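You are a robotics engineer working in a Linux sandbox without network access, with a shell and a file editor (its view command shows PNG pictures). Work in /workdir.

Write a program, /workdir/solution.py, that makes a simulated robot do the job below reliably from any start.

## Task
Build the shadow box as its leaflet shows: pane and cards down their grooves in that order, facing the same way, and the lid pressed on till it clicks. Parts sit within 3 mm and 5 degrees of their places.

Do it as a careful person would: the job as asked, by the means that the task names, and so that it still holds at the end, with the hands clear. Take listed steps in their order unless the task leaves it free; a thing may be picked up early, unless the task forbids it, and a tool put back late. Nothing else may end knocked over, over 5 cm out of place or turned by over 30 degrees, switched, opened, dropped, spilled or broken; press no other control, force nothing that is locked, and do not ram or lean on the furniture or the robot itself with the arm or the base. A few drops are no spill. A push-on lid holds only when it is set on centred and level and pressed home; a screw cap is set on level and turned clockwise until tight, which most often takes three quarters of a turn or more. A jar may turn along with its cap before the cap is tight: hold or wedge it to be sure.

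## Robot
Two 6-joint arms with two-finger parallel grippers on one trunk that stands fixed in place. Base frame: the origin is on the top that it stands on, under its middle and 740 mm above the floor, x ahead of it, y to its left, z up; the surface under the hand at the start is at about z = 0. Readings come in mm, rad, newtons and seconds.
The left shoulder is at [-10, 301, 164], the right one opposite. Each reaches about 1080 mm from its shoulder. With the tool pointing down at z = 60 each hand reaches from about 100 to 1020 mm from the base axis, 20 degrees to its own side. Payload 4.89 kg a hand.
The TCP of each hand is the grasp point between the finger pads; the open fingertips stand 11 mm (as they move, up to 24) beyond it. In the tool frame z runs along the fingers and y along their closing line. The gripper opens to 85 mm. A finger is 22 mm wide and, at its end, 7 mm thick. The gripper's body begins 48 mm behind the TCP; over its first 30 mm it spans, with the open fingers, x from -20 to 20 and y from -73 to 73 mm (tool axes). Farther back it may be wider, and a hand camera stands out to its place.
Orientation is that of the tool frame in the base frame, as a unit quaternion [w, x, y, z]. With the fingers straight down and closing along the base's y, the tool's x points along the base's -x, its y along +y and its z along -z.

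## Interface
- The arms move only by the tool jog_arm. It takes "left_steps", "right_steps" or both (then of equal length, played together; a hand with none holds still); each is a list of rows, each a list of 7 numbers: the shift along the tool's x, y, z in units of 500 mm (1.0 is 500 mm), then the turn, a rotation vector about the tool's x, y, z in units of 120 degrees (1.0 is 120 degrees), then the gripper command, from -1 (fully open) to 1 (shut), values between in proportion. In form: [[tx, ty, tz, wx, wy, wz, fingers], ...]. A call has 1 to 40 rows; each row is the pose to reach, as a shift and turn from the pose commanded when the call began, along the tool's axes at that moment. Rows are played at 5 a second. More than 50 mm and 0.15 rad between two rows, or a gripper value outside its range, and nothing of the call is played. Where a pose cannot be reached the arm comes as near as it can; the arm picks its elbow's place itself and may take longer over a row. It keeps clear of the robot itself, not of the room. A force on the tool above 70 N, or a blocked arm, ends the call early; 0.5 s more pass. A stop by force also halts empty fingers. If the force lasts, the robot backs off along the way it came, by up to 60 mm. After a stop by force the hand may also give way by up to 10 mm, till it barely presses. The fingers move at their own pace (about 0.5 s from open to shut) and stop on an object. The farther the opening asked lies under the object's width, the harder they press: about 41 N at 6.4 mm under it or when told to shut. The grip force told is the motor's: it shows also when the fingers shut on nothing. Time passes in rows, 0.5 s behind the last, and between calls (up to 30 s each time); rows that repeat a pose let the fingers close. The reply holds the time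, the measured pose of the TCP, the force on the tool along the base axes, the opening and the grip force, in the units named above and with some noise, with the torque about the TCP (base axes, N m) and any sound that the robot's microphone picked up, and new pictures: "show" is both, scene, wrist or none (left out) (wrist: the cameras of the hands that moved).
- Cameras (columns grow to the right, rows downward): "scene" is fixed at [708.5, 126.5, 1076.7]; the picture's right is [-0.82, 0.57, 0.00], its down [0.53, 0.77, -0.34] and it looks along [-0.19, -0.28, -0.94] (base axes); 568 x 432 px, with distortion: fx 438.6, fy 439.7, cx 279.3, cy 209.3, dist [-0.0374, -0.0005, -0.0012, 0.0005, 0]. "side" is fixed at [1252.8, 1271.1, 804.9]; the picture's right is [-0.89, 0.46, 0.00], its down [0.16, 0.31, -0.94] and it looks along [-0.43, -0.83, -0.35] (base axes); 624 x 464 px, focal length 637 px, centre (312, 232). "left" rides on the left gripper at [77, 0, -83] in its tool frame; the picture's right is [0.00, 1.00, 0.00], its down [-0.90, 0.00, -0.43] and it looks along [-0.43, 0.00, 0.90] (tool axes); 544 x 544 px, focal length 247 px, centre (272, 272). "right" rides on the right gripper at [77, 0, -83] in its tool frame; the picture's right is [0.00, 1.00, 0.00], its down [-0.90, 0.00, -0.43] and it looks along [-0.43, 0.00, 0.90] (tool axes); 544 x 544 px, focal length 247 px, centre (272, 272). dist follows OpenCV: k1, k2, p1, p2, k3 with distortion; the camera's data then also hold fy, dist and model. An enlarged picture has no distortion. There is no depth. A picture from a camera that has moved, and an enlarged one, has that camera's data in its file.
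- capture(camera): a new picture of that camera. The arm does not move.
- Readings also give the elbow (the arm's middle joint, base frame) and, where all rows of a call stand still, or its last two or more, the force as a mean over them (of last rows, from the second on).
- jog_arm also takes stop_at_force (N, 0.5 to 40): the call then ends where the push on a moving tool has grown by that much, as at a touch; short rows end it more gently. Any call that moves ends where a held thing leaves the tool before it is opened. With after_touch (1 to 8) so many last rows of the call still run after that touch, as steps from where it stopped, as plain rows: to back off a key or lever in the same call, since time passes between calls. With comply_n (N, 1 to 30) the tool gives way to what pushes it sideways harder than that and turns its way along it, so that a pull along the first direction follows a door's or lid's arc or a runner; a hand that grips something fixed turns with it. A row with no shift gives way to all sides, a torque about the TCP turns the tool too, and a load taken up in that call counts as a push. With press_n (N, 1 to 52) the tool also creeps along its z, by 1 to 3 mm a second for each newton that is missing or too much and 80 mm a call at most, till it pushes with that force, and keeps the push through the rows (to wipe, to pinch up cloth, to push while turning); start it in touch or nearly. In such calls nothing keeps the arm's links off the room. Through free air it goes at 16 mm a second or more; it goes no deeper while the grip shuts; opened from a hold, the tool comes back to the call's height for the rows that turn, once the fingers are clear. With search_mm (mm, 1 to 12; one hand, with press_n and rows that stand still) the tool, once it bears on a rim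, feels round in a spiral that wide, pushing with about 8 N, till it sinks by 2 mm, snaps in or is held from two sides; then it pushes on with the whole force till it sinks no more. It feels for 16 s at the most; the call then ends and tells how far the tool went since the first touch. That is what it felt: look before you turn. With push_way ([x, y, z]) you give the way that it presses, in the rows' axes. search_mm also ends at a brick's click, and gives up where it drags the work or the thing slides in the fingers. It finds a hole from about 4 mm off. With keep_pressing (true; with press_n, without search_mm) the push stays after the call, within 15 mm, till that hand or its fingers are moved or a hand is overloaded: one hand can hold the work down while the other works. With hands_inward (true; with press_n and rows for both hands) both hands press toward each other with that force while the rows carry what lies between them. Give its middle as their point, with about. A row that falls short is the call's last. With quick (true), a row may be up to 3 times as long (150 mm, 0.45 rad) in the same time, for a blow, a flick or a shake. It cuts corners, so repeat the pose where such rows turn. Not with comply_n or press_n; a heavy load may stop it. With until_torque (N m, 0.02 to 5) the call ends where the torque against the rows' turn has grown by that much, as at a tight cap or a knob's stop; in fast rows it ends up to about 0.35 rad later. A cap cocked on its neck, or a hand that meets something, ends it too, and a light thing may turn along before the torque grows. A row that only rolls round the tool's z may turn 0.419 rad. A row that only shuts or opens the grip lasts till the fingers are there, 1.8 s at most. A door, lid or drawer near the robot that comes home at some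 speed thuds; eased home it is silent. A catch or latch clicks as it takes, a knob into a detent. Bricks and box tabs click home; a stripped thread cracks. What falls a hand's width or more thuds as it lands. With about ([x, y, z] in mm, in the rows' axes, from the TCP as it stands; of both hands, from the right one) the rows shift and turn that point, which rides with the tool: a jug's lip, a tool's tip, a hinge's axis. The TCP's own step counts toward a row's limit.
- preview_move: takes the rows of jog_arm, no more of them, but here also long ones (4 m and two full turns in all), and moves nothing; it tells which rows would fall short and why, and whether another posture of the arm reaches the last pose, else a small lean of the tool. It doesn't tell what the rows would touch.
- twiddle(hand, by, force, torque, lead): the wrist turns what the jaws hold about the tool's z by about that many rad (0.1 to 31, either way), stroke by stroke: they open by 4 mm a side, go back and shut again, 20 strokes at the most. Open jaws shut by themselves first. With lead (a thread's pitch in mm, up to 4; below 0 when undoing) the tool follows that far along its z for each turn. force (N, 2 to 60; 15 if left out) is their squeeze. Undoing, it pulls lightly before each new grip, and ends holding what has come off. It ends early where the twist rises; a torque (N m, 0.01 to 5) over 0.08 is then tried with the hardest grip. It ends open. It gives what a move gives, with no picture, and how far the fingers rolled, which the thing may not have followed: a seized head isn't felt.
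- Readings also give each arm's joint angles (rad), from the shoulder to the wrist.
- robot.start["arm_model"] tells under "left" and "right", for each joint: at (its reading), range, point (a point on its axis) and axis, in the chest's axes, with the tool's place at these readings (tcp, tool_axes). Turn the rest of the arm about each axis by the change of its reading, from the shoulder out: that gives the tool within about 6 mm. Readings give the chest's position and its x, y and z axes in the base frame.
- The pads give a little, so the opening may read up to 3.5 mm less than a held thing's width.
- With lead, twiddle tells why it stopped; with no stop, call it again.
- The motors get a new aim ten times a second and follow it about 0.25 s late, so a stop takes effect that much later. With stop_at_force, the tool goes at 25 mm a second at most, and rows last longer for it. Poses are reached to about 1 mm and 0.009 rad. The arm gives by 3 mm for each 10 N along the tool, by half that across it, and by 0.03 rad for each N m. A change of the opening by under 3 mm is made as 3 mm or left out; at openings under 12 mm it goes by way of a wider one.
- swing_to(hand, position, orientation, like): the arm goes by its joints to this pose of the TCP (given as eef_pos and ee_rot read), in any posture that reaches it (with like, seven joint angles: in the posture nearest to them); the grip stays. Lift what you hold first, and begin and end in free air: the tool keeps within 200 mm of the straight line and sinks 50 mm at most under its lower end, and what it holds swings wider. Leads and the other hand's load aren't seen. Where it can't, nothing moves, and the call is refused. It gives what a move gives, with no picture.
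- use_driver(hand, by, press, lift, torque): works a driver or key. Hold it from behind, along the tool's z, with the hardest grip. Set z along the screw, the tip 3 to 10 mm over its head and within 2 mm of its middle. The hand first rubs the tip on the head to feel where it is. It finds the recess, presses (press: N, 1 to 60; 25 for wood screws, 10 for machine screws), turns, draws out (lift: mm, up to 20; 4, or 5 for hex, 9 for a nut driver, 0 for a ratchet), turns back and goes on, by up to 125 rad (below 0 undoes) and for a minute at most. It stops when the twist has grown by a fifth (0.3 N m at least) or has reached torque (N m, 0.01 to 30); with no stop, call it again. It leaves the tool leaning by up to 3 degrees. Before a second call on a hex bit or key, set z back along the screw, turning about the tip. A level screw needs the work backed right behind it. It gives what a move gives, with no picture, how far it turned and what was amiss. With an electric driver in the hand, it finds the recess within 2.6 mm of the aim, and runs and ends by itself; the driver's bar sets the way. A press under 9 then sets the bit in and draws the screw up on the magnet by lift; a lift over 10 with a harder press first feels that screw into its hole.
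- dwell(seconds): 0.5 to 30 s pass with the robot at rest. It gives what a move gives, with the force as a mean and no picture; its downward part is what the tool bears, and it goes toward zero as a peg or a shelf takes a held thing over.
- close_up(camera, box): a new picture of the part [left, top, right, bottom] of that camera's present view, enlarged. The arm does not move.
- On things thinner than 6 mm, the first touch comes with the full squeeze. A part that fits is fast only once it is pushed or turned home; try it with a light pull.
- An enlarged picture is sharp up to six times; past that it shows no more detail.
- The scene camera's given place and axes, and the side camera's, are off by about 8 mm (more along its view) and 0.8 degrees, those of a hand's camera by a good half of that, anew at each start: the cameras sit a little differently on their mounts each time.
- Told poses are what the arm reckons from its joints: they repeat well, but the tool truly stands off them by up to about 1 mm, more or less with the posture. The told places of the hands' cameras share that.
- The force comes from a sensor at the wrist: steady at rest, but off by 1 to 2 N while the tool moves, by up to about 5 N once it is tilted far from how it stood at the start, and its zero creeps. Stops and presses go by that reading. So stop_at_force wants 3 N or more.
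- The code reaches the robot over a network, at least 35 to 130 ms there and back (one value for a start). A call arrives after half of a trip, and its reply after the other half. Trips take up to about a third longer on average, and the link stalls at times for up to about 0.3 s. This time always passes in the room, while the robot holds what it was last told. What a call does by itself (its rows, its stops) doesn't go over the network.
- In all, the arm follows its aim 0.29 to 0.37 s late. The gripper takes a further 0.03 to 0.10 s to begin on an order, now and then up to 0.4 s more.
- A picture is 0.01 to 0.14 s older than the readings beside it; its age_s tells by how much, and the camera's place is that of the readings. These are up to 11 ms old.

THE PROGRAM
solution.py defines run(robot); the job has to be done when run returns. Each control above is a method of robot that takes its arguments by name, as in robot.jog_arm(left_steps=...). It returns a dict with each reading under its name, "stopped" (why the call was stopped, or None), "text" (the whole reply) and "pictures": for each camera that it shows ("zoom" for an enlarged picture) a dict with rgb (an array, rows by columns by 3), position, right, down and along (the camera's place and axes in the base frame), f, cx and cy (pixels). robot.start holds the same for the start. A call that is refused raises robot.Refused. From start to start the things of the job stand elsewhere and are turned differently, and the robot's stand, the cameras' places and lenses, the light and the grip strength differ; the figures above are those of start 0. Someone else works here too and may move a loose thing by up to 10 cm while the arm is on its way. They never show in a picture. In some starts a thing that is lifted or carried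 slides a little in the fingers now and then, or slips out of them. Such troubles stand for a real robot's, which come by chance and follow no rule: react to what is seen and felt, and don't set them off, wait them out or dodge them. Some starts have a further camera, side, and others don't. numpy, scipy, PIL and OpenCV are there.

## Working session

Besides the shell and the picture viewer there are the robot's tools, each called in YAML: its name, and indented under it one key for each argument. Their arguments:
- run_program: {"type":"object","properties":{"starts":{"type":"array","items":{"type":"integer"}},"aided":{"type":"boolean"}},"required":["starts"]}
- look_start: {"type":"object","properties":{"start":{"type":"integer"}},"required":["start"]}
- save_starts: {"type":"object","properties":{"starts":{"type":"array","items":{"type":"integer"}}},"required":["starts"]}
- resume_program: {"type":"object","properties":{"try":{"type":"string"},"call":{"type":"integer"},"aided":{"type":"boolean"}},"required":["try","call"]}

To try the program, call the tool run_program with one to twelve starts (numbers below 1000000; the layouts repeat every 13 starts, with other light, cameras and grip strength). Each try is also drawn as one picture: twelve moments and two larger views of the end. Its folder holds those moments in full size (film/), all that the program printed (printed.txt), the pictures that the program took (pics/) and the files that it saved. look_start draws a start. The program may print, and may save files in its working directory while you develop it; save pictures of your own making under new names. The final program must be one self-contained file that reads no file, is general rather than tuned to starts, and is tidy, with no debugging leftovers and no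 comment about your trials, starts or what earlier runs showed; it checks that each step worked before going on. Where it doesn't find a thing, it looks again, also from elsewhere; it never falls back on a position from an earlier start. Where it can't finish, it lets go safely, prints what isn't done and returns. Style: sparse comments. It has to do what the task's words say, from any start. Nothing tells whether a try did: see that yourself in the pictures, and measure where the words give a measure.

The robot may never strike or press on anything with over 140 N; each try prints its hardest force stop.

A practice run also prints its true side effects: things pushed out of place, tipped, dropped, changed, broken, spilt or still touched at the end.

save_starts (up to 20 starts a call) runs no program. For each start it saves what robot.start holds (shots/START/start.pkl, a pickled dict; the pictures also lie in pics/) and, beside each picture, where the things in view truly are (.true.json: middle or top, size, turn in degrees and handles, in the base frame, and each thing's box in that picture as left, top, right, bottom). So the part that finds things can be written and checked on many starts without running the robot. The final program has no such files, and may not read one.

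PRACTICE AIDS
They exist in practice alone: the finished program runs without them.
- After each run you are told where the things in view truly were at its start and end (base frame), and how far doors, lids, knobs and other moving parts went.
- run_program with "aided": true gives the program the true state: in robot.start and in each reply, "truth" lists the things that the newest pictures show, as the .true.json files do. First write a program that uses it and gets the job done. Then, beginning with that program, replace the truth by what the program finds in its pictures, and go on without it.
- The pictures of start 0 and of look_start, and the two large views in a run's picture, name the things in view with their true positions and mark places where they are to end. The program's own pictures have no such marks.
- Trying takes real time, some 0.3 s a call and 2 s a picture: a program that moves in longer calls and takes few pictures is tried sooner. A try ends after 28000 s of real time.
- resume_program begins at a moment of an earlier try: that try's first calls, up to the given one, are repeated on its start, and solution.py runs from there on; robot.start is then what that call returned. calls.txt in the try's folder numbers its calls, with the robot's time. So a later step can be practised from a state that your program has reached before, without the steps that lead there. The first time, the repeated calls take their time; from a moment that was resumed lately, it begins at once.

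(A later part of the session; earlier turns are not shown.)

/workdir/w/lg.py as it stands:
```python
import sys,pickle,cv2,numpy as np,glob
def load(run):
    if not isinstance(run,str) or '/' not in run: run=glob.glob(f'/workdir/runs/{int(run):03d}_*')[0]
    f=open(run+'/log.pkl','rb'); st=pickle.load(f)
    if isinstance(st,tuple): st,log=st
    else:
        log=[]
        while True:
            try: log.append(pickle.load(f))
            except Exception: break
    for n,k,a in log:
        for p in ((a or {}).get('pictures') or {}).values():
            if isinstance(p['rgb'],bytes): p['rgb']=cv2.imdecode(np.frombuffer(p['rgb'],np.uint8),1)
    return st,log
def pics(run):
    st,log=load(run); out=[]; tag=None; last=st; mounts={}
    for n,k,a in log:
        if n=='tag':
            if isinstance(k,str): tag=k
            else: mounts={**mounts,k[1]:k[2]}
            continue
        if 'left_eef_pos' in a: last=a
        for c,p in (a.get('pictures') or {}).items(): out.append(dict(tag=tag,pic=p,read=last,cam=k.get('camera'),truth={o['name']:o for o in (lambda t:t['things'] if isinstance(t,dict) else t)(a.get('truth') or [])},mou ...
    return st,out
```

```bash
cd /workdir && cat src/b_find.py src/c_hand.py src/c_plan.py
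```

```text
# ---------------------------------------------------------------- finding things

def sheet_at(x, y, yaw):
    """The leaflet's sheet, from the middle of its lower edge."""
    return Pose.flat(x, y, 3, yaw) @ Pose([0, 0, 0], turn("y", -30))


def sheet_pattern():
    """Points on the sheet and how light the print is there."""
    ink = np.ones((SHEET_H, SHEET_W), np.float32)
    for left, top, right, bottom, shade in SHEET_BLOCKS:
        ink[top:bottom, left:right] = shade
    ink = cv2.GaussianBlur(ink, (0, 0), 5)
    v, u = np.mgrid[4:SHEET_H:8, 4:SHEET_W:8].reshape(2, -1)
    return np.c_[0 * u, u - SHEET_W / 2, SHEET_H - v], ink[v, u]


def find_sheet(views):
    points, shades = sheet_pattern()
    images = [cv2.GaussianBlur(v.rgb[..., 2], (0, 0), 2) for v in views]

    def match(x):
        total, seen, placed = 0.0, 0.0, sheet_at(*x)(points)
        for view, image in zip(views, images):
            uv = view.project(placed)
            ok = view.shows(uv)
            if ok.mean() > 0.12:
                total += ok.mean() * correlation(sample(image, uv[ok]), shades[ok])
                seen += ok.mean()
        return total / (seen + 0.1)

    start = max(((x, y, 0) for x in range(200, 360, 14) for y in range(-260, 260, 14)), key=match)
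    best = climb(match, start, (6, 6, 3))
    return sheet_at(*best), match(best)


def landings(shape, middle, spread, frame, count=300000):
    """Many poses in which a dropped thing may have come to rest round a place."""
    chance = np.random.default_rng(0)
    if shape is LID:
        angles = chance.uniform(-90, 90, count), *chance.normal(0, 14, (2, count))
    else:
        angles = (chance.normal(0, 10, count), chance.uniform(-160, 160, count).clip(-90, 90),
                  20 * chance.standard_cauchy(count))
    R = np.float32((Rotation.from_rotvec(chance.normal(0, 0.1, (count, 3)))
                    * Rotation.from_euler("ZYX", np.transpose(angles), degrees=True)).as_matrix())
    centre = shape.spots.mean(0)
    p = np.c_[middle[:2] + chance.uniform(-spread, spread, (count, 2)), chance.uniform(0, 28, count)]
    on_frame = (np.abs(frame.inverse()(p)[:, :2]) < (70, 110)).all(1) & (chance.random(count) < 0.6)
    p[on_frame, 2] = chance.uniform(25, RIM_Z + 5, on_frame.sum())
    p[:, 2] -= (R[:, 2] @ np.float32(shape.points[::19] - centre).T).min(1)
    return np.float32(p - R @ centre), R


def guesses(pose, pivot, shift, angles, count=6000):
    """Many poses near one, shifted and turned about a point in its own axes."""
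    chance = np.random.default_rng(0)
    R = pose.R @ Rotation.from_rotvec(chance.normal(0, angles, (count, 3)), degrees=True).as_matrix()
    return pose(pivot) - R @ pivot + chance.normal(0, shift, (count, 3)), R


def shows_in_groove(view, colour, seat):
    """How clearly a card's top edge shows down in its groove, from 0 to 1."""
    edge, places = top_edge_shape(colour), seat(solid([-2, 0, -SUNK], [2, 0, -SUNK], 0.25))
    at = places, np.tile(seat.R, (len(places), 1, 1)), [view]
    return np.max(edge.coloured(*at) * edge.outlined(*at, 0.3))


def right_way_round(views, colour, card):
    """Of the four poses with the same outline, the one that the card's picture bears out."""
    scenery, middle = scenery_shape(colour), Pose([0, 0, -CARD_H / 2], np.eye(3))

    def evidence(pose):
        at = pose.p[None], pose.R[None]
        shown = any(scenery.facing(*at, view).any() for view in views)
        return shown * (scenery.outlined(*at, views, 1.2)[0] - 0.35) + 0.03 * np.trace(pose.R)

    return max((card @ middle @ Pose([0, 0, 0], np.diag(signs)) @ middle.inverse()
                for signs in ((1, 1, 1), (1, -1, -1), (-1, 1, -1), (-1, -1, 1))), key=evidence)


def correlation(a, b):
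    a, b = a - a.mean(), b - b.mean()
    return a @ b / np.sqrt((a @ a) * (b @ b) + 1e-9)


def climb(score, start, steps):
    simplex = np.array(start, float) + np.r_[np.zeros((1, len(steps))), np.diag(steps)]
    return minimize(lambda x: -score(x), simplex[0], method="Nelder-Mead",
                    options=dict(initial_simplex=simplex, xatol=0.1, fatol=1e-3, maxfev=250)).x


def fit_mount(views, frame, mount):
    """The camera's true mount and the frame's pose, from pictures of the rim from several sides."""
    def place(x, view):
        view.place(x[4:])
        return Pose.flat(*x[:4])

    def misses(x):
        found = [(view.project(place(x, view)(RIM)) - uv) / view.scale(frame.p) for view, uv in zip(views, corners)]
        return np.r_[np.ravel(found), 0.3 * (x - x0) / spread]

    x0 = np.r_[frame.p, frame.yaw, mount]
    spread = np.array([20, 20, 3, 10, 5, 5, 5, 0.015, 0.015, 0.015])
    corners = []
    for view in views:
        rough, _ = FRAME.find([view.place(mount)], frame, (27, 27, 6), 3)
        closer = [FRAME.find([view], rough.raised(dz), (12, 12, 2), 1.5) for dz in range(-12, 13, 4)]
        corners.append(view.project(max(closer, key=lambda pair: pair[1])[0](RIM)))
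    x = least_squares(misses, x0, x_scale=spread, loss="soft_l1", f_scale=0.5).x
    x, share = FRAME.fit(views, place, x, spread)
    return x[4:], Pose.flat(*x[:4]), share


# ---------------------------------------------------------------- arms

def heading(pose):
    return np.degrees(np.arctan2(-pose.R[0, 1], pose.R[1, 1]))


def between(a, b, share):
    """A tool pose on the way from a to b; the wrist turns by way of yaw 0, clear of its stops."""
    yaw_a, yaw_b = heading(a), heading(b)
    tilt = Pose(a.p, turn("z", -yaw_a) @ a.R).toward(Pose(b.p, turn("z", -yaw_b) @ b.R), share)
    return Pose(tilt.p, turn("z", yaw_a + share * (yaw_b - yaw_a)) @ tilt.R)


def tipped(point, R):
    """The tool pose with its shut fingertips at a point."""
    return Pose(point, R).advanced(-TIP)


def gripper(aperture):
    """Balls that fill the gripper and its camera: x, y, z in the tool's axes, and radius."""
    half = aperture / 2
    finger = [(x, half + 4, z, 4) for x in (-7, 0, 7) for z in range(-9, 22, 6)]
    finger += [(x, *ball) for x in (-5, 5)
               for ball in ((half + 10, -16, 10), (half + 17, -29, 16), (half / 2 + 36, -48, 16), (50, -69, 17))]
    body = [(0, 0, -85, 42), (45, 0, -105, 25), (77, 0, -95, 30)]
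    return np.r_[finger, np.multiply(finger, (1, -1, 1, 1)), body]


def placed(balls, pose):
    return np.c_[pose(balls[:, :3]), balls[:, 3]]


def clearance(balls, things):
    """The least gap between the balls and the board or the points of things."""
    return (np.minimum(things.query(balls[:, :3])[0], balls[:, 2] - BOARD_Z) - balls[:, 3]).min()


def apart(balls, others):
    return (cdist(balls[:, :3], others[:, :3]) - balls[:, 3:] - others[:, 3]).min()


class Hand:
    def __init__(self, robot, side):
        self.robot, self.side = robot, side
        self.outward = 1.0 if side == "left" else -1.0
        self.reply = robot.start
        self.aperture = float(np.clip(self.read("opening"), 0, 85))
        model = robot.start["arm_model"][side]
        self.shoulder = np.add(model["point"][0], robot.start["chest position"])
        picture = robot.start["pictures"][side]
        told = np.array([picture[k] for k in ("right", "down", "along")], float)
        self.mount = np.r_[told @ (picture["position"] - self.pose.p), 0, 0, 0]
        self.told_in_tool = told @ self.pose.R
        self.aim = self.source = self.pose
        self.heard = ""

    def read(self, name):
        return np.array(self.reply[f"{self.side}_{name}"], float)

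    @property
    def pose(self):
        w, x, y, z = self.read("ee_rot")
        return Pose(self.read("eef_pos"), Rotation.from_quat([x, y, z, w]).as_matrix())

    @property
    def holding(self):
        return self.aperture == 0 and self.read("opening") > 0.8

    def eye_at(self, eye, R):
        """The tool pose that puts the camera at eye."""
        return Pose(eye - R @ self.told_in_tool.T @ self.mount[:3], R)

    def play(self, poses, **options):
        fingers = 1 - 2 * self.aperture / 85
        rows = [[float(v) for v in (*shift / 500, *spin / np.radians(120), fingers)]
                for shift, spin in map(self.aim.gap, poses)]
        self.reply = self.robot.jog_arm(**{self.side + "_steps": rows}, show="none", **options)
        self.heard += str(self.reply.get("heard") or "")
        # The joints come to rest somewhere near their aim, so the readings correct it only in part.
        stopped, miss = self.reply["stopped"], np.linalg.norm(self.pose.p - poses[-1].p)
        self.aim = self.pose if stopped or miss > 15 else poses[-1].toward(self.pose, 0.3 * (miss < 2))
        return stopped

    def move(self, goal, step=30.0, **options):
        """A straight move that eases in and out. Returns why it stopped, if it did."""
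        shift, spin = self.aim.gap(between(self.aim, goal, 0.25))
        rows = 6.4 * max(np.linalg.norm(shift) / step, np.linalg.norm(spin) / 0.13)
        if rows > 37:
            return self.move(between(self.aim, goal, 0.5), step, **options) or self.move(goal, step, **options)
        shares = (1 - np.cos(np.linspace(0, np.pi, int(rows) + 2)[1:])) / 2
        return self.play([between(self.aim, goal, s) for s in shares] + [goal], **options)

    def creep(self, goal, step, force):
        """Steady small steps that end at a touch. Returns why they stopped, if they did."""
        rows = int(np.clip(np.ceil(np.linalg.norm(goal.p - self.aim.p) / step), 1, 39))
        return self.play([self.aim.toward(goal, k / rows) for k in range(1, rows + 1)] + [goal], stop_at_force=force)

    def go(self, *goals, step=30.0, **options):
        for goal in goals:
            stopped = self.move(goal, step, **options)
            shift, spin = self.pose.gap(goal)
            if stopped or np.linalg.norm(shift) > 8 or np.linalg.norm(spin) > 0.06:
                raise Trouble(f"the {self.side} arm did not get through: {stopped or 'it fell short'}")

    def rise(self, height):
        if self.aim.p[2] < height:
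            self.go(self.aim.raised(height - self.aim.p[2]))

    def settle(self, goal, point=(0, 0, TIP), within=0.45):
        """Stays at the goal till a point that rides with the tool is there, seen from above."""
        for _ in range(6):
            if np.linalg.norm((self.pose(point) - goal(point))[:2]) < within:
                break
            self.play([goal, goal])

    def fingers(self, aperture, rows=4):
        self.aperture = aperture
        self.play([self.aim] * rows)

    def shut(self):
        self.fingers(0)
        self.source = self.aim
        if not self.holding:
            raise Trouble("the fingers shut on nothing")

    def view(self, picture):
        view, inner = View(picture, self.pose.p, self.mount), float(self.read("opening")) / 2
        tip = TIP - 13 * (inner / 42.5) ** 2
        for side in (np.array([1, 1, 1]), np.array([1, -1, 1])):
            view.cover(self.pose(side * box([-12, inner - 1, -20], [12, inner + 11, tip])))
            view.cover(self.pose(side * box([-18, inner + 2, -60], [18, inner + 26, tip - 36])))
            view.cover(self.pose(side * box([-20, 0, -70], [20, 72, -48])))
        return view

    def look(self, points=None, margin=12):
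        """A picture, enlarged round the points if there are any."""
        if points is None:
            return self.view(self.robot.capture(camera=self.side)["pictures"][self.side])
        whole = self.robot.start["pictures"][self.side]
        axes = self.told_in_tool @ self.pose.R.T
        guess = View({**whole, **dict(zip(("right", "down", "along"), axes))}, self.pose.p, self.mount)
        uv = np.clip(guess.project(points).reshape(-1, 2), 0, guess.size)
        side = int(np.clip(np.ptp(uv, axis=0).max() + 2 * margin, guess.size.min() / 6, guess.size.min()))
        corner = np.clip((uv.min(0) + uv.max(0) - side) / 2, 0, guess.size - side).astype(int)
        part = [int(v) for v in (*corner, *(corner + side))]
        return self.view(self.robot.close_up(camera=self.side, box=part)["pictures"]["zoom"])

    def links(self, pose):
        """The arm at a tool pose as balls, and how much is to spare in its reach and its joints."""
        mirror = np.array([1, -self.outward, 1])
        base, (x, y, z) = self.shoulder * mirror, pose.R.T * mirror
        wrist = pose.p * mirror - 242 * z
        d = wrist - base
        pan = np.arctan2(d[1], d[0]) - np.arcsin(134 / max(np.hypot(d[0], d[1]), 135))
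        ahead, inward = turn("z", np.degrees(pan)).T[:2]
        link = np.cross(inward, -z)
        knuckle = wrist - 100 * link / np.linalg.norm(link)
        out, up = (knuckle - base) @ ahead, knuckle[2] - base[2]
        span = np.hypot(out, up)
        rise = np.arctan2(up, out) + np.arccos(min((425 ** 2 + span ** 2 - 392 ** 2) / (2 * 425 * span), 1))
        elbow = base + 425 * (np.cos(rise) * ahead + np.sin(rise) * UP)
        capsules = [(base + 38 * inward, base + 178 * inward, 62),
                    (base + 138 * inward, elbow + 138 * inward, 50),
                    (elbow + 20 * inward, elbow + 150 * inward, 60),
                    (elbow, knuckle - 127 * inward, 42),
                    (knuckle - 127 * inward, knuckle, 42),
                    (knuckle, wrist, 42),
                    (wrist - 20 * z, wrist + 125 * z, 45)]
        level = np.degrees(pan) + self.outward * heading(pose)
        roll = level + wrap(np.degrees(np.arctan2(-self.outward * link @ y, -link @ x)) - level)
        spare = min(800 - span, span - 200, 3.5 * (172 - abs(roll)), 300 * (np.linalg.norm(link) - 0.25))
        return np.concatenate([np.linspace([*a * mirror, r], [*b * mirror, r], 12) for a, b, r in capsules]), spare

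    def room(self, path, things):
        """The least that is to spare along a path of tool poses, in reach or towards things."""
        poses = [path[0]] + [between(a, b, s) for a, b in zip(path, path[1:]) for s in (0.25, 0.5, 0.75, 1)]
        balls, spares = zip(*map(self.links, poses))
        return min(*spares, clearance(np.concatenate(balls), things))


# ---------------------------------------------------------------- holds

def top_holds(depth):
    """Holds on a card's top edge, each with a cost. A hold is the thing's pose in the tool's axes."""
    return [(tipped(aside * attitude(yaw)[:, 0] - depth * UP, attitude(yaw, lean)).inverse(), cost)
            for lean, aside, cost in ((-10, 0, 0), (-20, 0, 3), (-20, 25, 8)) for yaw in (90, -90)]


CARD_HOLDS = top_holds(27)
LID_HOLDS = [(tipped(UP, attitude(yaw)).inverse(), 0) for yaw in (90, -90)]
SCOOP_APERTURE = 26

CARD_BOX = [-CARD_T / 2, -CARD_W / 2, -CARD_H], [CARD_T / 2, CARD_W / 2, 0]
CARD_BODY = solid(*CARD_BOX, 3)
HOLDER_BODY = np.concatenate([solid([-11, y - 8, -CARD_H], [11, y + 8, 16 - CARD_H], 3) for y in (-40, 40)])
LID_BODY = np.r_[solid([-36, -80, -LID_H], [36, 80, 0], 4), solid([-8, -8, 0], [8, 8, KNOB_H], 4)]
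FRAME_BODY = np.concatenate([solid([-48, -92, -121], [48, 92, -109], 4)] + [
    sign * solid(corner, [36, 80, 0], 4)
    for sign in np.array([[1, 1, 1], [-1, -1, 1]]) for corner in ([31, -80, -110], [-36, 71, -110])])
SHEET_BODY = solid([0, -SHEET_W / 2, 0], [0, SHEET_W / 2, SHEET_H + 3], 10)


def scoops(card):
    """Ways to take a card by a short side: a cost, the hold, and the last poses of the tool's approach.

    Where the tool can't lie in the card's plane, one finger goes under the edge and the card swings into line.
    """
    for side, yaw, slant, miss in product((-1, 1), (-90, 90), range(45, 136, 15), range(-45, 46, 9)):
        R = turn("x", -side * slant) @ attitude(yaw)
        askew = R @ turn("x", miss)
        tilt = np.degrees(np.arccos(np.clip(-card.R[2] @ askew[:, 2], -1, 1)))
        for down, depth in product((0, 15, 32, 50, 68, 85, 100) if tilt < 58 else (), (24, 17, 13, 10)):
            edge = np.array([0, side * CARD_W / 2, -down])
            tip = edge + depth * R[:, 2]
            if 7 < -tip[2] < CARD_H - 7:
                grasp = card @ tipped(edge + askew @ [0, np.clip(0.3 * miss, -9, 9), depth], askew)
                near = grasp.shifted(-7 * card.R @ R[:, 2])
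                cost = 100 / depth + abs(miss) / 12 + max(tilt - 40, 0) / 8 + abs(slant - 70) / 40
                yield cost, tipped(tip, R).inverse(), [near.advanced(-50), near.advanced(-20), near, grasp]


def meeting(giver, held, hold, middle):
    """The card's pose at which the two tools lean apart evenly, each to its own side."""
    given, taken = held.R[2], hold.R[2]
    y, z = (v / np.linalg.norm(v) for v in (giver.outward * (taken - given), -taken - given))
    return Pose(middle, np.array([np.cross(y, z), y, z])).advanced(CARD_H / 2)


def lookouts(card, hold):
    return [card @ hold.inverse().shifted([x, 0, 110]) for x in (-75, 75)]
```

```bash
cd /workdir && cat src/d_job.py; cat w/harness.py; cat w/dev.py
```

```text
# ---------------------------------------------------------------- the job

# Camera places: for the whole board x, y to the hand's side, z and lean; round a point x, y, z, yaw and lean.
SURVEYS = [(210, 0, 480, -20), (380, 120, 480, -5), (300, -100, 420, -15)]
VIEWPOINTS = [(40, -110, 370, 90, 0), (40, 110, 370, -90, 0), (-130, 0, 400, 0, -10), (110, 0, 370, 0, 15),
              (0, 0, 400, 0, 0), (-170, 60, 400, 0, -20), (-170, -60, 400, 0, -20)]
SAFE_Z = 330.0
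ATTEMPTS = 6


class Job:
    def __init__(self, robot):
        self.robot = robot
        self.hands = [Hand(robot, side) for side in ("left", "right")]
        self.hand = self.leaflet = self.frame = self.lid = None
        self.views, self.stands, self.groove = [], {}, 0

    def other(self, hand):
        return self.hands[hand is self.hands[0]]

    def park(self, hand):
        hand.go(Pose([240, 270 * hand.outward, 640], attitude(0)), step=48)

    def use(self, hand):
        """Gives the room over the board to one hand."""
        if hand is not self.hand:
            self.park(self.other(hand))
            self.hand = hand

    def travel(self, goal, hand=None):
        """To a pose above everything on the board, clear of the leaflet."""
        hand = hand or self.hand
        high = max(hand.aim.p[2], goal.p[2], SAFE_Z)
        hub = Pose([420, 0.5 * (hand.aim.p[1] + goal.p[1]), high], attitude(0))
        ways = [goal], [hub, goal]
        hand.go(*max(ways, key=lambda way: min(hand.room([hand.aim, *way], self.leaflet), 10)), step=45)

    # ------------------------------------------------------------ looking

    def find_leaflet(self):
        views = [hand.view(self.robot.start["pictures"][hand.side]) for hand in self.hands]
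        for _ in range(3):
            sheet, sure = find_sheet(views)
            if sure > 0.45:
                self.leaflet = cKDTree(sheet(SHEET_BODY))
                return
            for hand in self.hands:
                hand.go(hand.aim.raised(40) @ Pose([0, 0, 0], turn("y", 15)))
            views = [hand.look() for hand in self.hands]
        raise Trouble("the leaflet was not found")

    def survey(self, x, aside, z, lean):
        middle = self.frame.p[1] if self.frame else 0
        own = self.hand.outward
        y = own * max(own * middle + aside, -40)
        self.travel(self.hand.eye_at(np.array([x, y, z]), attitude(0, lean)))
        self.views = [self.hand.look(box([330, middle + dy - 110, BOARD_Z], [620, middle + dy + 110, RIM_Z]))
                      for dy in (-220, 0, 220)]

    def locate(self, shape, z, yaws):
        """Roughly where a thing stands on the board, or None."""
        for place in [None] * bool(self.views) + SURVEYS:
            if place:
                self.survey(*place)
            pose, sure = shape.find(self.views, Pose.flat(480, 0, z, 0), (200, 440, yaws), 4)
            if sure > 0.25:
                return Pose.flat(*pose.p[:2], z, pose.yaw)
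        return None

    def find_frame(self):
        self.views = []
        frame = self.locate(FRAME, RIM_Z, 45)
        if frame is None:
            raise Trouble("the frame was not found")
        self.frame = frame

    def calibrate(self):
        """Measures how the hand's camera truly sits, on the frame's rim."""
        hand = self.hand
        for _ in range(3):
            views = []
            for yaw, lean, height, aside in ((90, 0, 150, 25), (90, 25, 220, 0), (-90, 0, 220, 15), (-90, 25, 170, 0)):
                eye = self.frame.raised(height).p + aside * attitude(yaw)[:, 0]
                self.travel(hand.eye_at(eye, attitude(yaw, lean)))
                views.append(hand.look(self.frame(RIM), 28))
            mount, frame, sure = fit_mount(views, self.frame, hand.mount)
            if sure > 0.72:
                hand.mount, self.frame = mount, frame
                return
            self.find_frame()
        raise Trouble("the frame could not be measured")

    def prepare(self):
        self.find_leaflet()
        self.use(self.hands[0])
        self.find_frame()
        for hand in sorted(self.hands, key=lambda hand: hand.outward * self.frame.p[1]):
            self.use(hand)
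            self.calibrate()
        self.views = []
        self.stands = {colour: self.locate(CARDS[colour], BOARD_Z + CARD_H, 8) for colour in ORDER}
        self.lid = self.locate(LID, BOARD_Z + LID_H, 90)

    def see_frame(self, spot, load=None):
        """Measures the frame with the tool at a spot in its axes; load, in the tool's axes, blocks the view."""
        hand = self.hand
        for _ in range(4):
            self.travel(self.frame @ spot)
            for points, spans, step in ((self.frame(RIM), (12, 12, 5), 1.5), (None, (130, 130, 45), 4)):
                view = hand.look(points, 28)
                if load is not None:
                    view.cover(hand.pose(load))
                frame, sure = FRAME.find([view], self.frame, spans, step)
                if sure > (0.5 if step < 2 else 0.35):
                    moved = np.linalg.norm(frame(RIM) - self.frame(RIM), axis=1).max()
                    self.frame = frame
                    if moved < 6 and step < 2:
                        return view
                    break
            else:
                self.find_frame()
        raise Trouble("the frame could not be measured")

    def circle(self, point, size):
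        """Pictures of the place round a point, from three sides."""
        hand, views = self.hand, []
        hand.aperture = 85
        corners = box([*point[:2] - size, 0], [*point[:2] + size, max(CARD_H, point[2] + 70)])
        for x, y, z, yaw, lean in VIEWPOINTS:
            pose = hand.eye_at(np.array([point[0] + x, point[1] + y, z]), attitude(yaw, lean))
            if len(views) < 3 and hand.room([pose], self.leaflet) > 10:
                self.travel(pose)
                views.append(hand.look(corners, 0))
        return views

    def search(self, shape, places):
        """Looks round each place, then all over the board, for a thing in any pose. Returns it and its pictures."""
        middle = shape.spots.mean(0)
        for x, y in [place[:2] for place in places] + list(product((400, 560), (0, -280, 280))):
            place = np.array([x, y, BOARD_Z])
            self.use(self.hands[int(y < 0)])
            views = self.circle(place, 160)
            pose, sure = shape.hunt(views, *landings(shape, place, 200, self.frame)) if views else (None, 0)
            views = self.circle(pose(middle), 90) if sure > 0.2 else []
            if views:
                pose, sure = shape.hunt(views, *guesses(pose, middle, 6, 6))
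                if sure > 0.35:
                    return pose, views
        raise Trouble("it was not found")

    def clutter(self, target):
        """The points of all that stands on the board, and of the target."""
        parts = [target, self.leaflet.data, self.frame(FRAME_BODY)]
        parts += [stand(HOLDER_BODY) for stand in self.stands.values() if stand]
        parts += [self.seat(groove).raised(-SUNK)(CARD_BODY) for groove in range(self.groove)]
        parts += [self.stands[colour](CARD_BODY) for colour in ORDER[self.groove + 1:] if self.stands[colour]]
        return cKDTree(np.concatenate(parts + ([self.lid(LID_BODY)] if self.lid else [])))

    # ------------------------------------------------------------ taking

    def choose(self, holds, path):
        """Takes the hand and the hold that leave most room along the path of a thing."""
        def worth(option):
            hand, (held, cost) = option
            room = hand.room([pose @ held.inverse() for pose in path], self.leaflet)
            swing = abs(heading(hand.aim) - heading(path[0] @ held.inverse()))
            return min(room, 30) + room / 200 + 2 * (hand is self.hand) - swing / 180 - cost

        hand, (held, _) = max(product(self.hands, holds), key=worth)
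        self.use(hand)
        return hand, held

    def grip(self, hand, thing, held):
        """Comes in along the thing's z and shuts on it. Returns the hold as it turned out."""
        grasp = thing @ held.inverse()
        hand.go(thing.advanced(38) @ held.inverse())
        hand.go(grasp, stop_at_force=5)
        hand.settle(grasp)
        hand.shut()
        return hand.pose.inverse() @ thing

    def seat(self, groove):
        """Where a card's top edge is when it is flush with the rim over its groove."""
        return self.frame @ Pose.flat((groove - 3) * GROOVE_PITCH, 0, 0, 0)

    def way_in(self):
        seat = self.seat(self.groove)
        return [seat.raised(145), seat.raised(30)]

    def pick_card(self):
        """Takes the card out of its holder. Returns the hold."""
        colour = ORDER[self.groove]
        card = self.stands[colour]
        over = card.shifted([-55, 0, 150])
        hand, held = self.choose(CARD_HOLDS, [self.way_in()[0], over, card, card.raised(150), *self.way_in()])
        hand.aperture = 30
        self.travel(over @ held.inverse())
        card, sure = CARDS[colour].find([hand.look(card(box([-8, -80, -CARD_H], [8, 80, 0])))], card, (18, 18, 5), 1.5)
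        if sure < 0.45:
            raise Trouble("it does not stand in its holder")
        self.stands[colour] = Pose.flat(*card([0, 0, -85])[:2], BOARD_Z + CARD_H, card.yaw)
        held = self.grip(hand, self.stands[colour], held)
        hand.go(hand.aim.raised(152))
        return held

    def fetch_card(self, places):
        """Finds the card however it lies and gets it by its top edge. Returns the hold."""
        colour = ORDER[self.groove]
        card, views = self.search(CARDS[colour], places)
        card = right_way_round(views, colour, card)
        things = self.clutter(card(CARD_BODY))
        for aperture, hand, (held, _) in product((30, 12), (self.hand, self.other(self.hand)),
                                                 CARD_HOLDS + top_holds(16)):
            path = [card.advanced(height) @ held.inverse() for height in (38, 25, 12, 0)]
            fingers = np.concatenate([placed(gripper(aperture), pose) for pose in path])
            way = [path[0].raised(200), path[0], path[-1], path[-1].raised(200)]
            if (card.R[2, 2] > 0 and path[0].tilt < 58 and clearance(fingers, things) > 1
                    and hand.room(way, things) > 5
                    and hand.room([pose @ held.inverse() for pose in self.way_in()], self.leaflet) > 5):
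                self.use(hand)
                hand.aperture = aperture
                self.travel(Pose([*path[0].p[:2], SAFE_Z], path[0].R))
                held = self.grip(hand, card, held)
                hand.rise(SAFE_Z)
                return held
        return self.hand_over(self.scoop(card, things))

    def scoop(self, card, things):
        """Takes a card by a short side. Returns the hold, which is only rough."""
        balls, options = gripper(SCOOP_APERTURE), []
        for cost, held, path in scoops(card):
            gap = clearance(np.concatenate([placed(balls, pose) for pose in path]), things)
            if gap > 0.3:
                options.append((cost - min(gap, 2.5), held, path))
        for (_, held, path), hand in product(sorted(options, key=lambda option: option[0]), self.hands):
            high = Pose([*path[0].p[:2], SAFE_Z], path[0].R)
            if hand.room([high, path[0], path[-1]], things) > 5 and self.plan_meeting(hand, held):
                self.use(hand)
                hand.aperture = SCOOP_APERTURE
                self.travel(high)
                hand.go(path[0])
                hand.go(path[-2], stop_at_force=5)
                hand.settle(path[-2])
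                hand.creep(path[-1], 1.5, 4)
                hand.shut()
                hand.go(hand.aim.raised(100), step=8)
                hand.rise(SAFE_Z)
                return held
        raise Trouble("the fingers can't get at it where it lies")

    def plan_meeting(self, giver, held):
        """Where the card can pass to the other hand, and that hand's hold; None if nowhere."""
        taker, options = self.other(giver), []
        for (hold, cost), middle in product(CARD_HOLDS, ([480, 0, 270], [540, 0, 300], [560, 0, 380])):
            card = meeting(giver, held, hold, middle)
            giving, taking = card @ held.inverse(), [*lookouts(card, hold), card @ hold.inverse()]
            own = np.r_[placed(gripper(30), giving), giver.links(giving)[0]]
            gap = min(apart(own, np.r_[placed(gripper(30), pose), taker.links(pose)[0]]) for pose in taking)
            room = min(gap, giver.room([giving], self.leaflet),
                       taker.room(taking + [pose @ hold.inverse() for pose in self.way_in()], self.leaflet))
            if room > 8:
                options.append((cost + middle[2] / 5 - min(room, 30), card, hold))
        return min(options, key=lambda option: option[0])[1:] if options else None

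    def hand_over(self, held):
        """The other hand measures the card and takes it by its top edge. Returns that hold."""
        giver, taker, colour = self.hand, self.other(self.hand), ORDER[self.groove]
        taker.aperture = 30
        for _ in range(3):
            plan = self.plan_meeting(giver, held)
            if plan is None:
                break
            expected, hold = plan
            self.travel(expected @ held.inverse())
            views = []
            for pose in lookouts(expected, hold):
                self.travel(pose, taker)
                views.append(taker.look(expected(box([0, -90, -CARD_H - 20], [0, 90, 20]))))
                views[-1].cover(giver.pose(box([-12, -10, -15], [12, 10, TIP])))
                views[-1].cover(giver.pose(box([-20, -45, -70], [20, 45, -12])))
            card, sure = CARDS[colour].hunt(views, *guesses(expected, held.inverse()([0, 0, TIP]), 3, (12, 3, 3)))
            if sure < 0.35:
                break
            held = giver.pose.inverse() @ card
            if np.linalg.norm(card(box(*CARD_BOX)) - expected(box(*CARD_BOX)), axis=1).max() < 20:
                hold = self.grip(taker, card, hold)
                taker.source = (self.stands[colour] or self.seat(self.groove)) @ hold.inverse()
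                giver.fingers(30)
                giver.go(giver.aim.advanced(-90))
                self.use(taker)
                return hold
            self.park(taker)
        raise Trouble("it could not be passed to the other hand")

    def pick_lid(self, places):
        """Takes the lid by its knob. Returns the hold."""
        lid, self.lid = self.lid or self.search(LID, places)[0], None
        if abs(wrap(lid.yaw - self.frame.yaw)) > 90:
            lid = lid @ Pose.flat(0, 0, 0, 180)
        if lid.tilt > 50:
            raise Trouble("its knob is out of reach")
        hand, held = self.choose(LID_HOLDS, [self.frame.raised(130), lid.raised(150), lid, lid.raised(160),
                                             self.frame.raised(50), self.frame])
        hand.aperture = 50
        self.travel(lid.raised(150) @ held.inverse())
        for height in (150, 60) if lid.tilt < 3 and lid.p[2] < BOARD_Z + LID_H + 4 else ():
< truncated lines 309-329 >
...)
                if not hand.creep(over.raised(-14), 1.2, 4):
                    break
            if not hand.holding:
                raise Trouble("it slipped out of the fingers")
            hand.go(over.raised(45))
        else:
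            raise Trouble("it does not go into its groove")
        lowest = hand.aim(box([-11, 0, TIP], [11, 0, TIP]))[:, 2].min()
        hand.move(hand.aim.raised(self.frame.p[2] + 2 - lowest), stop_at_force=10)
        hand.fingers(14)
        hand.go(hand.aim.raised(40))

    def seated(self, least):
        """Whether the card shows in its groove and a fingertip finds nothing standing out over it."""
        hand, held = self.choose(CARD_HOLDS, self.way_in())
        hand.aperture, known = 30, self.frame
        try:
            view = self.see_frame(held.inverse().raised(145))
        except Trouble:
            self.frame = known
            return False
        seat = self.seat(self.groove)
        if shows_in_groove(view, ORDER[self.groove], seat) < least:
            return False
        hand.aperture = 0
        tips = held.inverse()([0, 0, TIP])
        touch = seat @ held.inverse().raised(6 - tips[2])
        hand.go(touch.raised(100))
        blocked = hand.move(touch, stop_at_force=4)
        hand.rise(260)
        return not blocked

    def put_lid(self, held):
        hand = self.hand
        over = held.inverse().raised(LID_T)
        self.see_frame(over.shifted([130, 0, 110]), held(box([-37, -81, -LID_H], [37, 81, 0])))
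        over = self.frame @ over
        hand.go(over.raised(45))
        hand.go(over.raised(14), stop_at_force=6)
        hand.settle(over.raised(14))
        hand.heard = ""
        hand.creep(over.raised(-4), 1.5, 6)
        for force in (25, 38, 50):
            if not hand.holding:
                raise Trouble("it slipped out of the fingers")
            hand.play([hand.aim] * 10, press_n=force)
            if "snap" in hand.heard:
                break
        else:
            raise Trouble("it did not click")
        hand.aim = hand.pose
        hand.fingers(50)
        hand.move(hand.aim.raised(40))
        hand.aim = hand.pose
        hand.go(hand.aim.raised(80))

    def lid_is_on(self):
        seat = self.frame.raised(LID_T)
        lid, sure = LID.find([self.hand.look(self.frame(RIM), 20)], seat, (12, 12, 4), 1.5)
        return sure > 0.3 and abs(lid.p[2] - seat.p[2]) < 3

    def clear(self):
        """Lays back what is still held and parks both hands."""
        for hand in self.hands:
            hand.fingers(hand.aperture, 2)
        for hand in sorted(self.hands, key=lambda hand: hand.holding):
            hand.aim = hand.pose
            if hand.holding:
                hand.rise(SAFE_Z)
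                self.travel(Pose([*hand.source.p[:2], SAFE_Z], hand.source.R), hand)
                hand.move(hand.source, stop_at_force=5)
            hand.fingers(hand.aperture or min(hand.read("opening") + 14, 85))
            hand.move(hand.aim.advanced(-40))
            hand.rise(SAFE_Z)
            self.park(hand)

    def whereabouts(self, home):
        """The places to search for a part that was lost on the way from its home."""
        last = self.hand.pose.p
        return [(last + home.p) / 2, home.p, self.frame.p] if home else [last, self.frame.p]

    def fit_card(self, groove):
        self.groove, stand = groove, self.stands[ORDER[groove]]
        places = [] if stand else self.whereabouts(None)
        for _ in range(ATTEMPTS):
            try:
                if places and self.seated(0.35):
                    return
                self.put_card(self.fetch_card(places) if places else self.pick_card())
                if self.seated(0.2):
                    return
                raise Trouble("it is not down in its groove")
            except Trouble as trouble:
                print(f"{ORDER[groove]}: {trouble}")
                places = self.whereabouts(stand)
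                self.clear()
        raise Trouble(f"the {ORDER[groove]} piece could not be fitted")

    def fit_lid(self):
        self.groove, home = len(ORDER), self.lid
        places = self.whereabouts(home)
        for _ in range(ATTEMPTS):
            try:
                self.put_lid(self.pick_lid(places))
            except Trouble as trouble:
                print(f"lid: {trouble}")
                places = self.whereabouts(home)
                self.clear()
            else:
                if self.lid_is_on():
                    return
                raise Trouble("the lid clicked but does not show level on the frame")
        raise Trouble("the lid could not be fitted")


def run(robot):
    job, left = Job(robot), [*ORDER, "lid"]
    try:
        job.prepare()
        for groove, colour in enumerate(ORDER):
            job.fit_card(groove)
            left.remove(colour)
        job.fit_lid()
        left.remove("lid")
    except (Trouble, robot.Refused) as trouble:
        print(f"Not done: {', '.join(left)}. Stopped because {trouble}.")
    try:
        job.clear()
    except (Trouble, robot.Refused) as trouble:
        print(f"The hands could not be parked: {trouble}.")


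# ---- practice harness
import pickle as _pk, sys as _sys, os as _os, re as _re, builtins as _bi, resource as _res
np.set_printoptions(precision=1,suppress=True,linewidth=200)
_m=_re.search(r'start(\d+)',_os.getcwd()); SEED=int(_m.group(1)) if _m else 0
_rng=np.random.default_rng(SEED)
CFG=dict(drops={},fast=False,last=None,offs={})
#CFG#
_out=open('log.txt','w',buffering=1)
def _p(*a): _bi.print(*a,file=_out)
def print(*a): _p('PRINT',*a); _bi.print(*(str(x)[:110] for x in a))
class _Log:
    def __init__(s, robot):
        s._r=robot; s.start=robot.start; s.Refused=robot.Refused; s.truth={}; s.n=0; s._t(robot.start); s.drop=None; s.f=open('log.pkl','wb'); _pk.dump(robot.start,s.f)
    def _t(s,r):
        t=r.get('truth') or []
        for o in (t['things'] if isinstance(t,dict) else t):
            old=s.truth.get(o['name']); s.truth[o['name']]=o
            if not old or np.linalg.norm(np.subtract(old['centre'],o['centre']))<=2.5: continue
            if _part[0] not in o['name']: _p('   [moved]',s.n,o['name'],old['centre'],o['centre'],o['yaw'],o['tilt'])
    def __getattr__(s,name):
        f=getattr(s._r,name)
        def call(**k):
            key=next((x for x in k if x.endswith('_steps')),None); cut=False
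            if name=='jog_arm' and s.drop is not None and k[key][0][6]>0.99 and max(abs(v) for v in k[key][-1][:3])>0.04:
                rows=k[key]
                if s.drop<len(rows):
                    rows=[r[:6]+[0.66 if _part[0]!='lid' else 0.1] if i>=s.drop else r for i,r in enumerate(rows)][:s.drop+3]; k[key]=rows+[rows[-1]]*3; cut=True; s.drop=None
                else: s.drop-=len(rows)
            r=f(**k); s.n+=1
            if cut:
                r=f(**{key:[[0]*6+[1]]*4},show='none'); s.n+=1; r['stopped']='let go by the harness'
            s._t(r); keep={**r,'pictures':{c:{**p,'rgb':cv2.imencode('.png',np.asarray(p['rgb']))[1].tobytes()} for c,p in (r.get('pictures') or {}).items()}}
            _pk.dump((name,k,keep),s.f); s.f.flush()
            if r.get('stopped'):
                side=key[:-6] if key else k.get('hand')
                _p('   [stop]',s.n,r['stopped'][:90],r.get(side+'_eef_pos'),r.get(side+'_wrist_force'),r.get(side+'_wrist_torque'))
            if r.get('heard'): _p('   [heard]',s.n,r['heard'])
            return r
        return call
    def tag(s,t): _pk.dump(('tag',t,None),s.f)
_R=[None]; _part=['-']; _fast=[False]
def _truth(key):
    return next((o for n,o in _R[0].truth.items() if key in n),None)
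def _wrap(cls,name,after=None,before=None):
    f=getattr(cls,name)
    def g(self,*a,**k):
        if before: before(self,*a,**k)
        r=f(self,*a,**k)
        if after: after(self,r,*a,**k)
        return r
    setattr(cls,name,g)
def _key(sh): return 'box frame' if sh is FRAME else 'box lid' if sh is LID else sh.colour
def _mid(sh): return [0,0,-60 if sh is FRAME else 4.5 if sh is LID else -50]
def _true_pose(sh):
    t=_truth(_key(sh)); return Pose.flat(*np.subtract(t['centre'],_mid(sh)),wrap(t['yaw']-90,180))
class _Dummy:
    def cover(s,*a): pass
_look=Hand.look
def _hlook(h,*a,**k):
    who=_sys._getframe(1).f_code.co_name
    if _fast[0] and who not in('calibrate','circle','hand_over','seated','survey','<listcomp>'): return _Dummy()
    _R[0].tag(('mount',h.side,h.mount.copy())); _R[0].tag(who+' '+_part[0]); return _look(h,*a,**k)
Hand.look=_hlook
def _report(who,sh,pose,sure):
    t=_truth(_key(sh)); extra=''
    if t: extra=f"err {pose(_mid(sh))-t['centre']} {wrap(pose.yaw-t['yaw']+90,180):.1f} tilt {t['tilt']}"
    _p(f'  {_R[0].n} {who} {_key(sh)} {pose.p} {pose.yaw:.1f} sure {sure:.2f} {extra}')
_find=Shape.find
def _sfind(sh,views,*a,**k):
    if isinstance(views[0],_Dummy): return _true_pose(sh),0.8
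    r=_find(sh,views,*a,**k); who=_sys._getframe(1).f_code.co_name
    if who!='fit_mount': _report(who,sh,*r)
    return r
Shape.find=_sfind
_wrap(Shape,'hunt',lambda sh,r,*a:_report('hunt',sh,*r))
_sig=shows_in_groove
def shows_in_groove(view,colour,seat):
    if isinstance(view,_Dummy): return float(abs(_truth(colour)['centre'][2]-73)<3 and np.linalg.norm((seat.p-_truth(colour)['centre'])[:2])<4)
    r=_sig(view,colour,seat); _p('  strip',round(r,2)); return r
_rwr=right_way_round
def right_way_round(*a):
    r=_rwr(*a); _p('  lies n',r.R[:,0].round(2).tolist(),'up',r.R[:,2].round(2).tolist(),'corners',r(box(*CARD_BOX))[[0,1,5,4],2].round()); return r
_wrap(Job,'choose',lambda j,r,*a:_p('  chose',r[0].side,round(heading(r[1].inverse())),r[1].inverse().p,'room',round(r[0].room([p@r[1].inverse() for p in a[1]],j.leaflet))))
def _held(h,held,label):
    t=_truth(_part[0] if _part[0]!='lid' else 'box lid')
    if t: _p(' ',_R[0].n,label,h.side,'off',t['centre']-(h.pose@held)([0,0,-50 if _part[0]!='lid' else 4.5]),'tilt',t['tilt'],'tip',held.inverse()([0,0,24]),'tool z',h.pose.R[:,2].round(2).tolist(),'grip',h.read('finger_force'),h.read('opening'))
_wrap(Job,'grip',lambda j,r,h,*a:_held(h,r,'grip'))
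_wrap(Job,'scoop',lambda j,r,*a:_held(j.hand,r,'scooped'))
_wrap(Hand,'shut',lambda h,r:_p('  shut',_R[0].n,h.side,h.pose.p,h.pose.R[:,2].round(2).tolist(),'F',h.read('wrist_force'),'open',h.read('opening')) if h.pose.tilt>22 else 0)
_pc=Job.put_card
def _put(j,held):
    off=CFG['offs'].pop(j.groove,None)
    if off is not None: _p('  offset',off); held=held@Pose(off[:3],turn('x',off[3]))
    return _pc(j,held)
Job.put_card=_put
class _Done(Exception): pass
_fit_card=Job.fit_card
def _fc(j,g):
    _part[0]=ORDER[g]; _p('==',ORDER[g],_R[0].n,_res.getrusage(0).ru_maxrss//1024,'MB'); _R[0].drop=CFG['drops'].get(g); _fast[0]=CFG['fast'] and g not in CFG['drops'] and g not in CFG['offs']
    if g in CFG['drops']: _p('  drop at row',_R[0].drop)
    try: _fit_card(j,g)
    finally:
        t=_truth(ORDER[g]); f=_truth('box frame')
        if t: _p('  end',np.subtract(t['centre'],f['centre']),t['yaw'],t['tilt'])
    if g==CFG['last']: raise _Done
Job.fit_card=_fc
def _bl(j): _part[0]='lid'; _fast[0]=False; _R[0].drop=CFG['drops'].get(7); _p('== lid',_R[0].n)
_wrap(Job,'fit_lid',None,_bl)
def _bc(j): _fast[0]=False
_wrap(Job,'clear',None,_bc)
_fm=fit_mount
def fit_mount(views,frame,mount):
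    r=_fm(views,frame,mount); d=r[0]-mount; _p('  mount',d[:3],np.degrees(d[3:]),r[1].p,round(r[1].yaw,2),round(r[2],2)); return r
def _creep(h,*a,**k):
    L=_sys._getframe(2)
    if L.f_code.co_name.startswith('put'): _held(h,L.f_locals['held'],'slide')
_wrap(Hand,'creep',before=_creep)
_run=run
def run(robot):
    r=_R[0]=_Log(robot)
    try: _run(r)
    except _Done: pass
    finally: _p('END',r.n,_res.getrusage(0).ru_maxrss//1024,'MB')
import sys,time; sys.path.insert(0,'w')
from lg import *
np.set_printoptions(precision=2,suppress=True,linewidth=200)
import glob as _g
for f in ('a_base','b_fit','b_find','c_hand','c_plan','d_job'): exec(open(f'/workdir/src/{f}.py').read())
def views_of(run,prefix):
    st,P=pics('runs/'+run)
    class R: start=st
    H={s:Hand(R,s) for s in('left','right')}
    for p in P:
        if not (p['tag'] or '').startswith(prefix): continue
        h=H[p['cam']]; h.reply=p['read']; h.mount=p['mounts'].get(p['cam'],h.mount)
        v=h.view(p['pic']); v.truth=p['truth']; v.tag=p['tag']; v.hand=h; v.tool=h.pose; v.opening=float(h.read('opening'))
        yield v
def tru(v,name): return [o for n,o in v.truth.items() if name in n][0]
def draw(v,shape,pose,label='',size=480,im=None):
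    if im is None: im=np.ascontiguousarray(v.rgb[...,::-1].astype(np.uint8))
    uv=v.project(pose(shape.points)); fc=shape.facing(pose.p[None],pose.R[None],v)[0]
    for q,s in zip(uv[fc],v.shows(uv)[fc]): cv2.circle(im,tuple(int(c) for c in np.clip((q-0.5)*16,-1e5,1e5)),14,(0,255,0) if s else (0,0,255),-1,cv2.LINE_AA,4)
    cv2.putText(im,label,(4,16),0,0.55,(255,0,255),1)
    return im
def sheet(ims,c=4,size=480,out='w/m.png'):
    ims=[cv2.resize(i,(size,size),interpolation=cv2.INTER_AREA) for i in ims]
    while len(ims)%c: ims.append(np.zeros_like(ims[0]))
    cv2.imwrite(out,np.vstack([np.hstack(ims[i:i+c]) for i in range(0,len(ims),c)]))
def groups(run,prefix='circle'):
    G={}
    for v in views_of(run,prefix): G.setdefault(v.tag.split()[-1],[]).append(v)
    return G
def bgr(v): return np.ascontiguousarray(v.rgb[...,::-1].astype(np.uint8))
def circles(run,limit=99):
    """lists of views, one per circle"""
    st,log=load('runs/'+run)
    class R: start=st
    H={s:Hand(R,s) for s in('left','right')}; last=st; tag=''; mounts={}; cur=[]; c=0; out=0
    ends={int(l.split()[0]) for l in open('runs/'+run+'/log.txt') if ' hunt ' in l}
    for n,k,a in log:
        if n=='tag':
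            if isinstance(k,str): tag=k
            else: mounts[k[1]]=k[2]
            continue
        c+=1+(a.get('stopped')=='let go by the harness')
        if 'left_eef_pos' in a: last=a
        for cam,p in (a.get('pictures') or {}).items():
            if not tag.startswith('circle'): continue
            h=H[k['camera']]; h.reply=last; h.mount=mounts[h.side]; v=h.view(p); v.call=c; v.name=tag.split()[-1]
            t=a.get('truth') or []; v.truth={o['name']:o for o in (t['things'] if isinstance(t,dict) else t)}
            cur.append(v)
            if c in ends:
                yield cur; cur=[]; out+=1
                if out>=limit: return
    if cur: yield cur
def dataset(pat='*'):
    import pickle,glob
    for fn in sorted(glob.glob(f'/workdir/w/set/{pat}.pkl')):
        d=pickle.load(open(fn,'rb')); V=[]
        for e in d['views']:
            v=View.__new__(View); v.__dict__.update(e); v.rgb=cv2.imdecode(e['png'],1).astype(np.float32); v.maps={}
            v.clear=np.unpackbits(e['clear'])[:v.rgb[...,0].size].reshape(v.rgb.shape[:2]); V.append(v)
        yield fn.split('/')[-1][:-4],d['name'],Pose(*d['P']),Pose.flat(*(d['frame'] or (445,0))[:2],130,0),V
```

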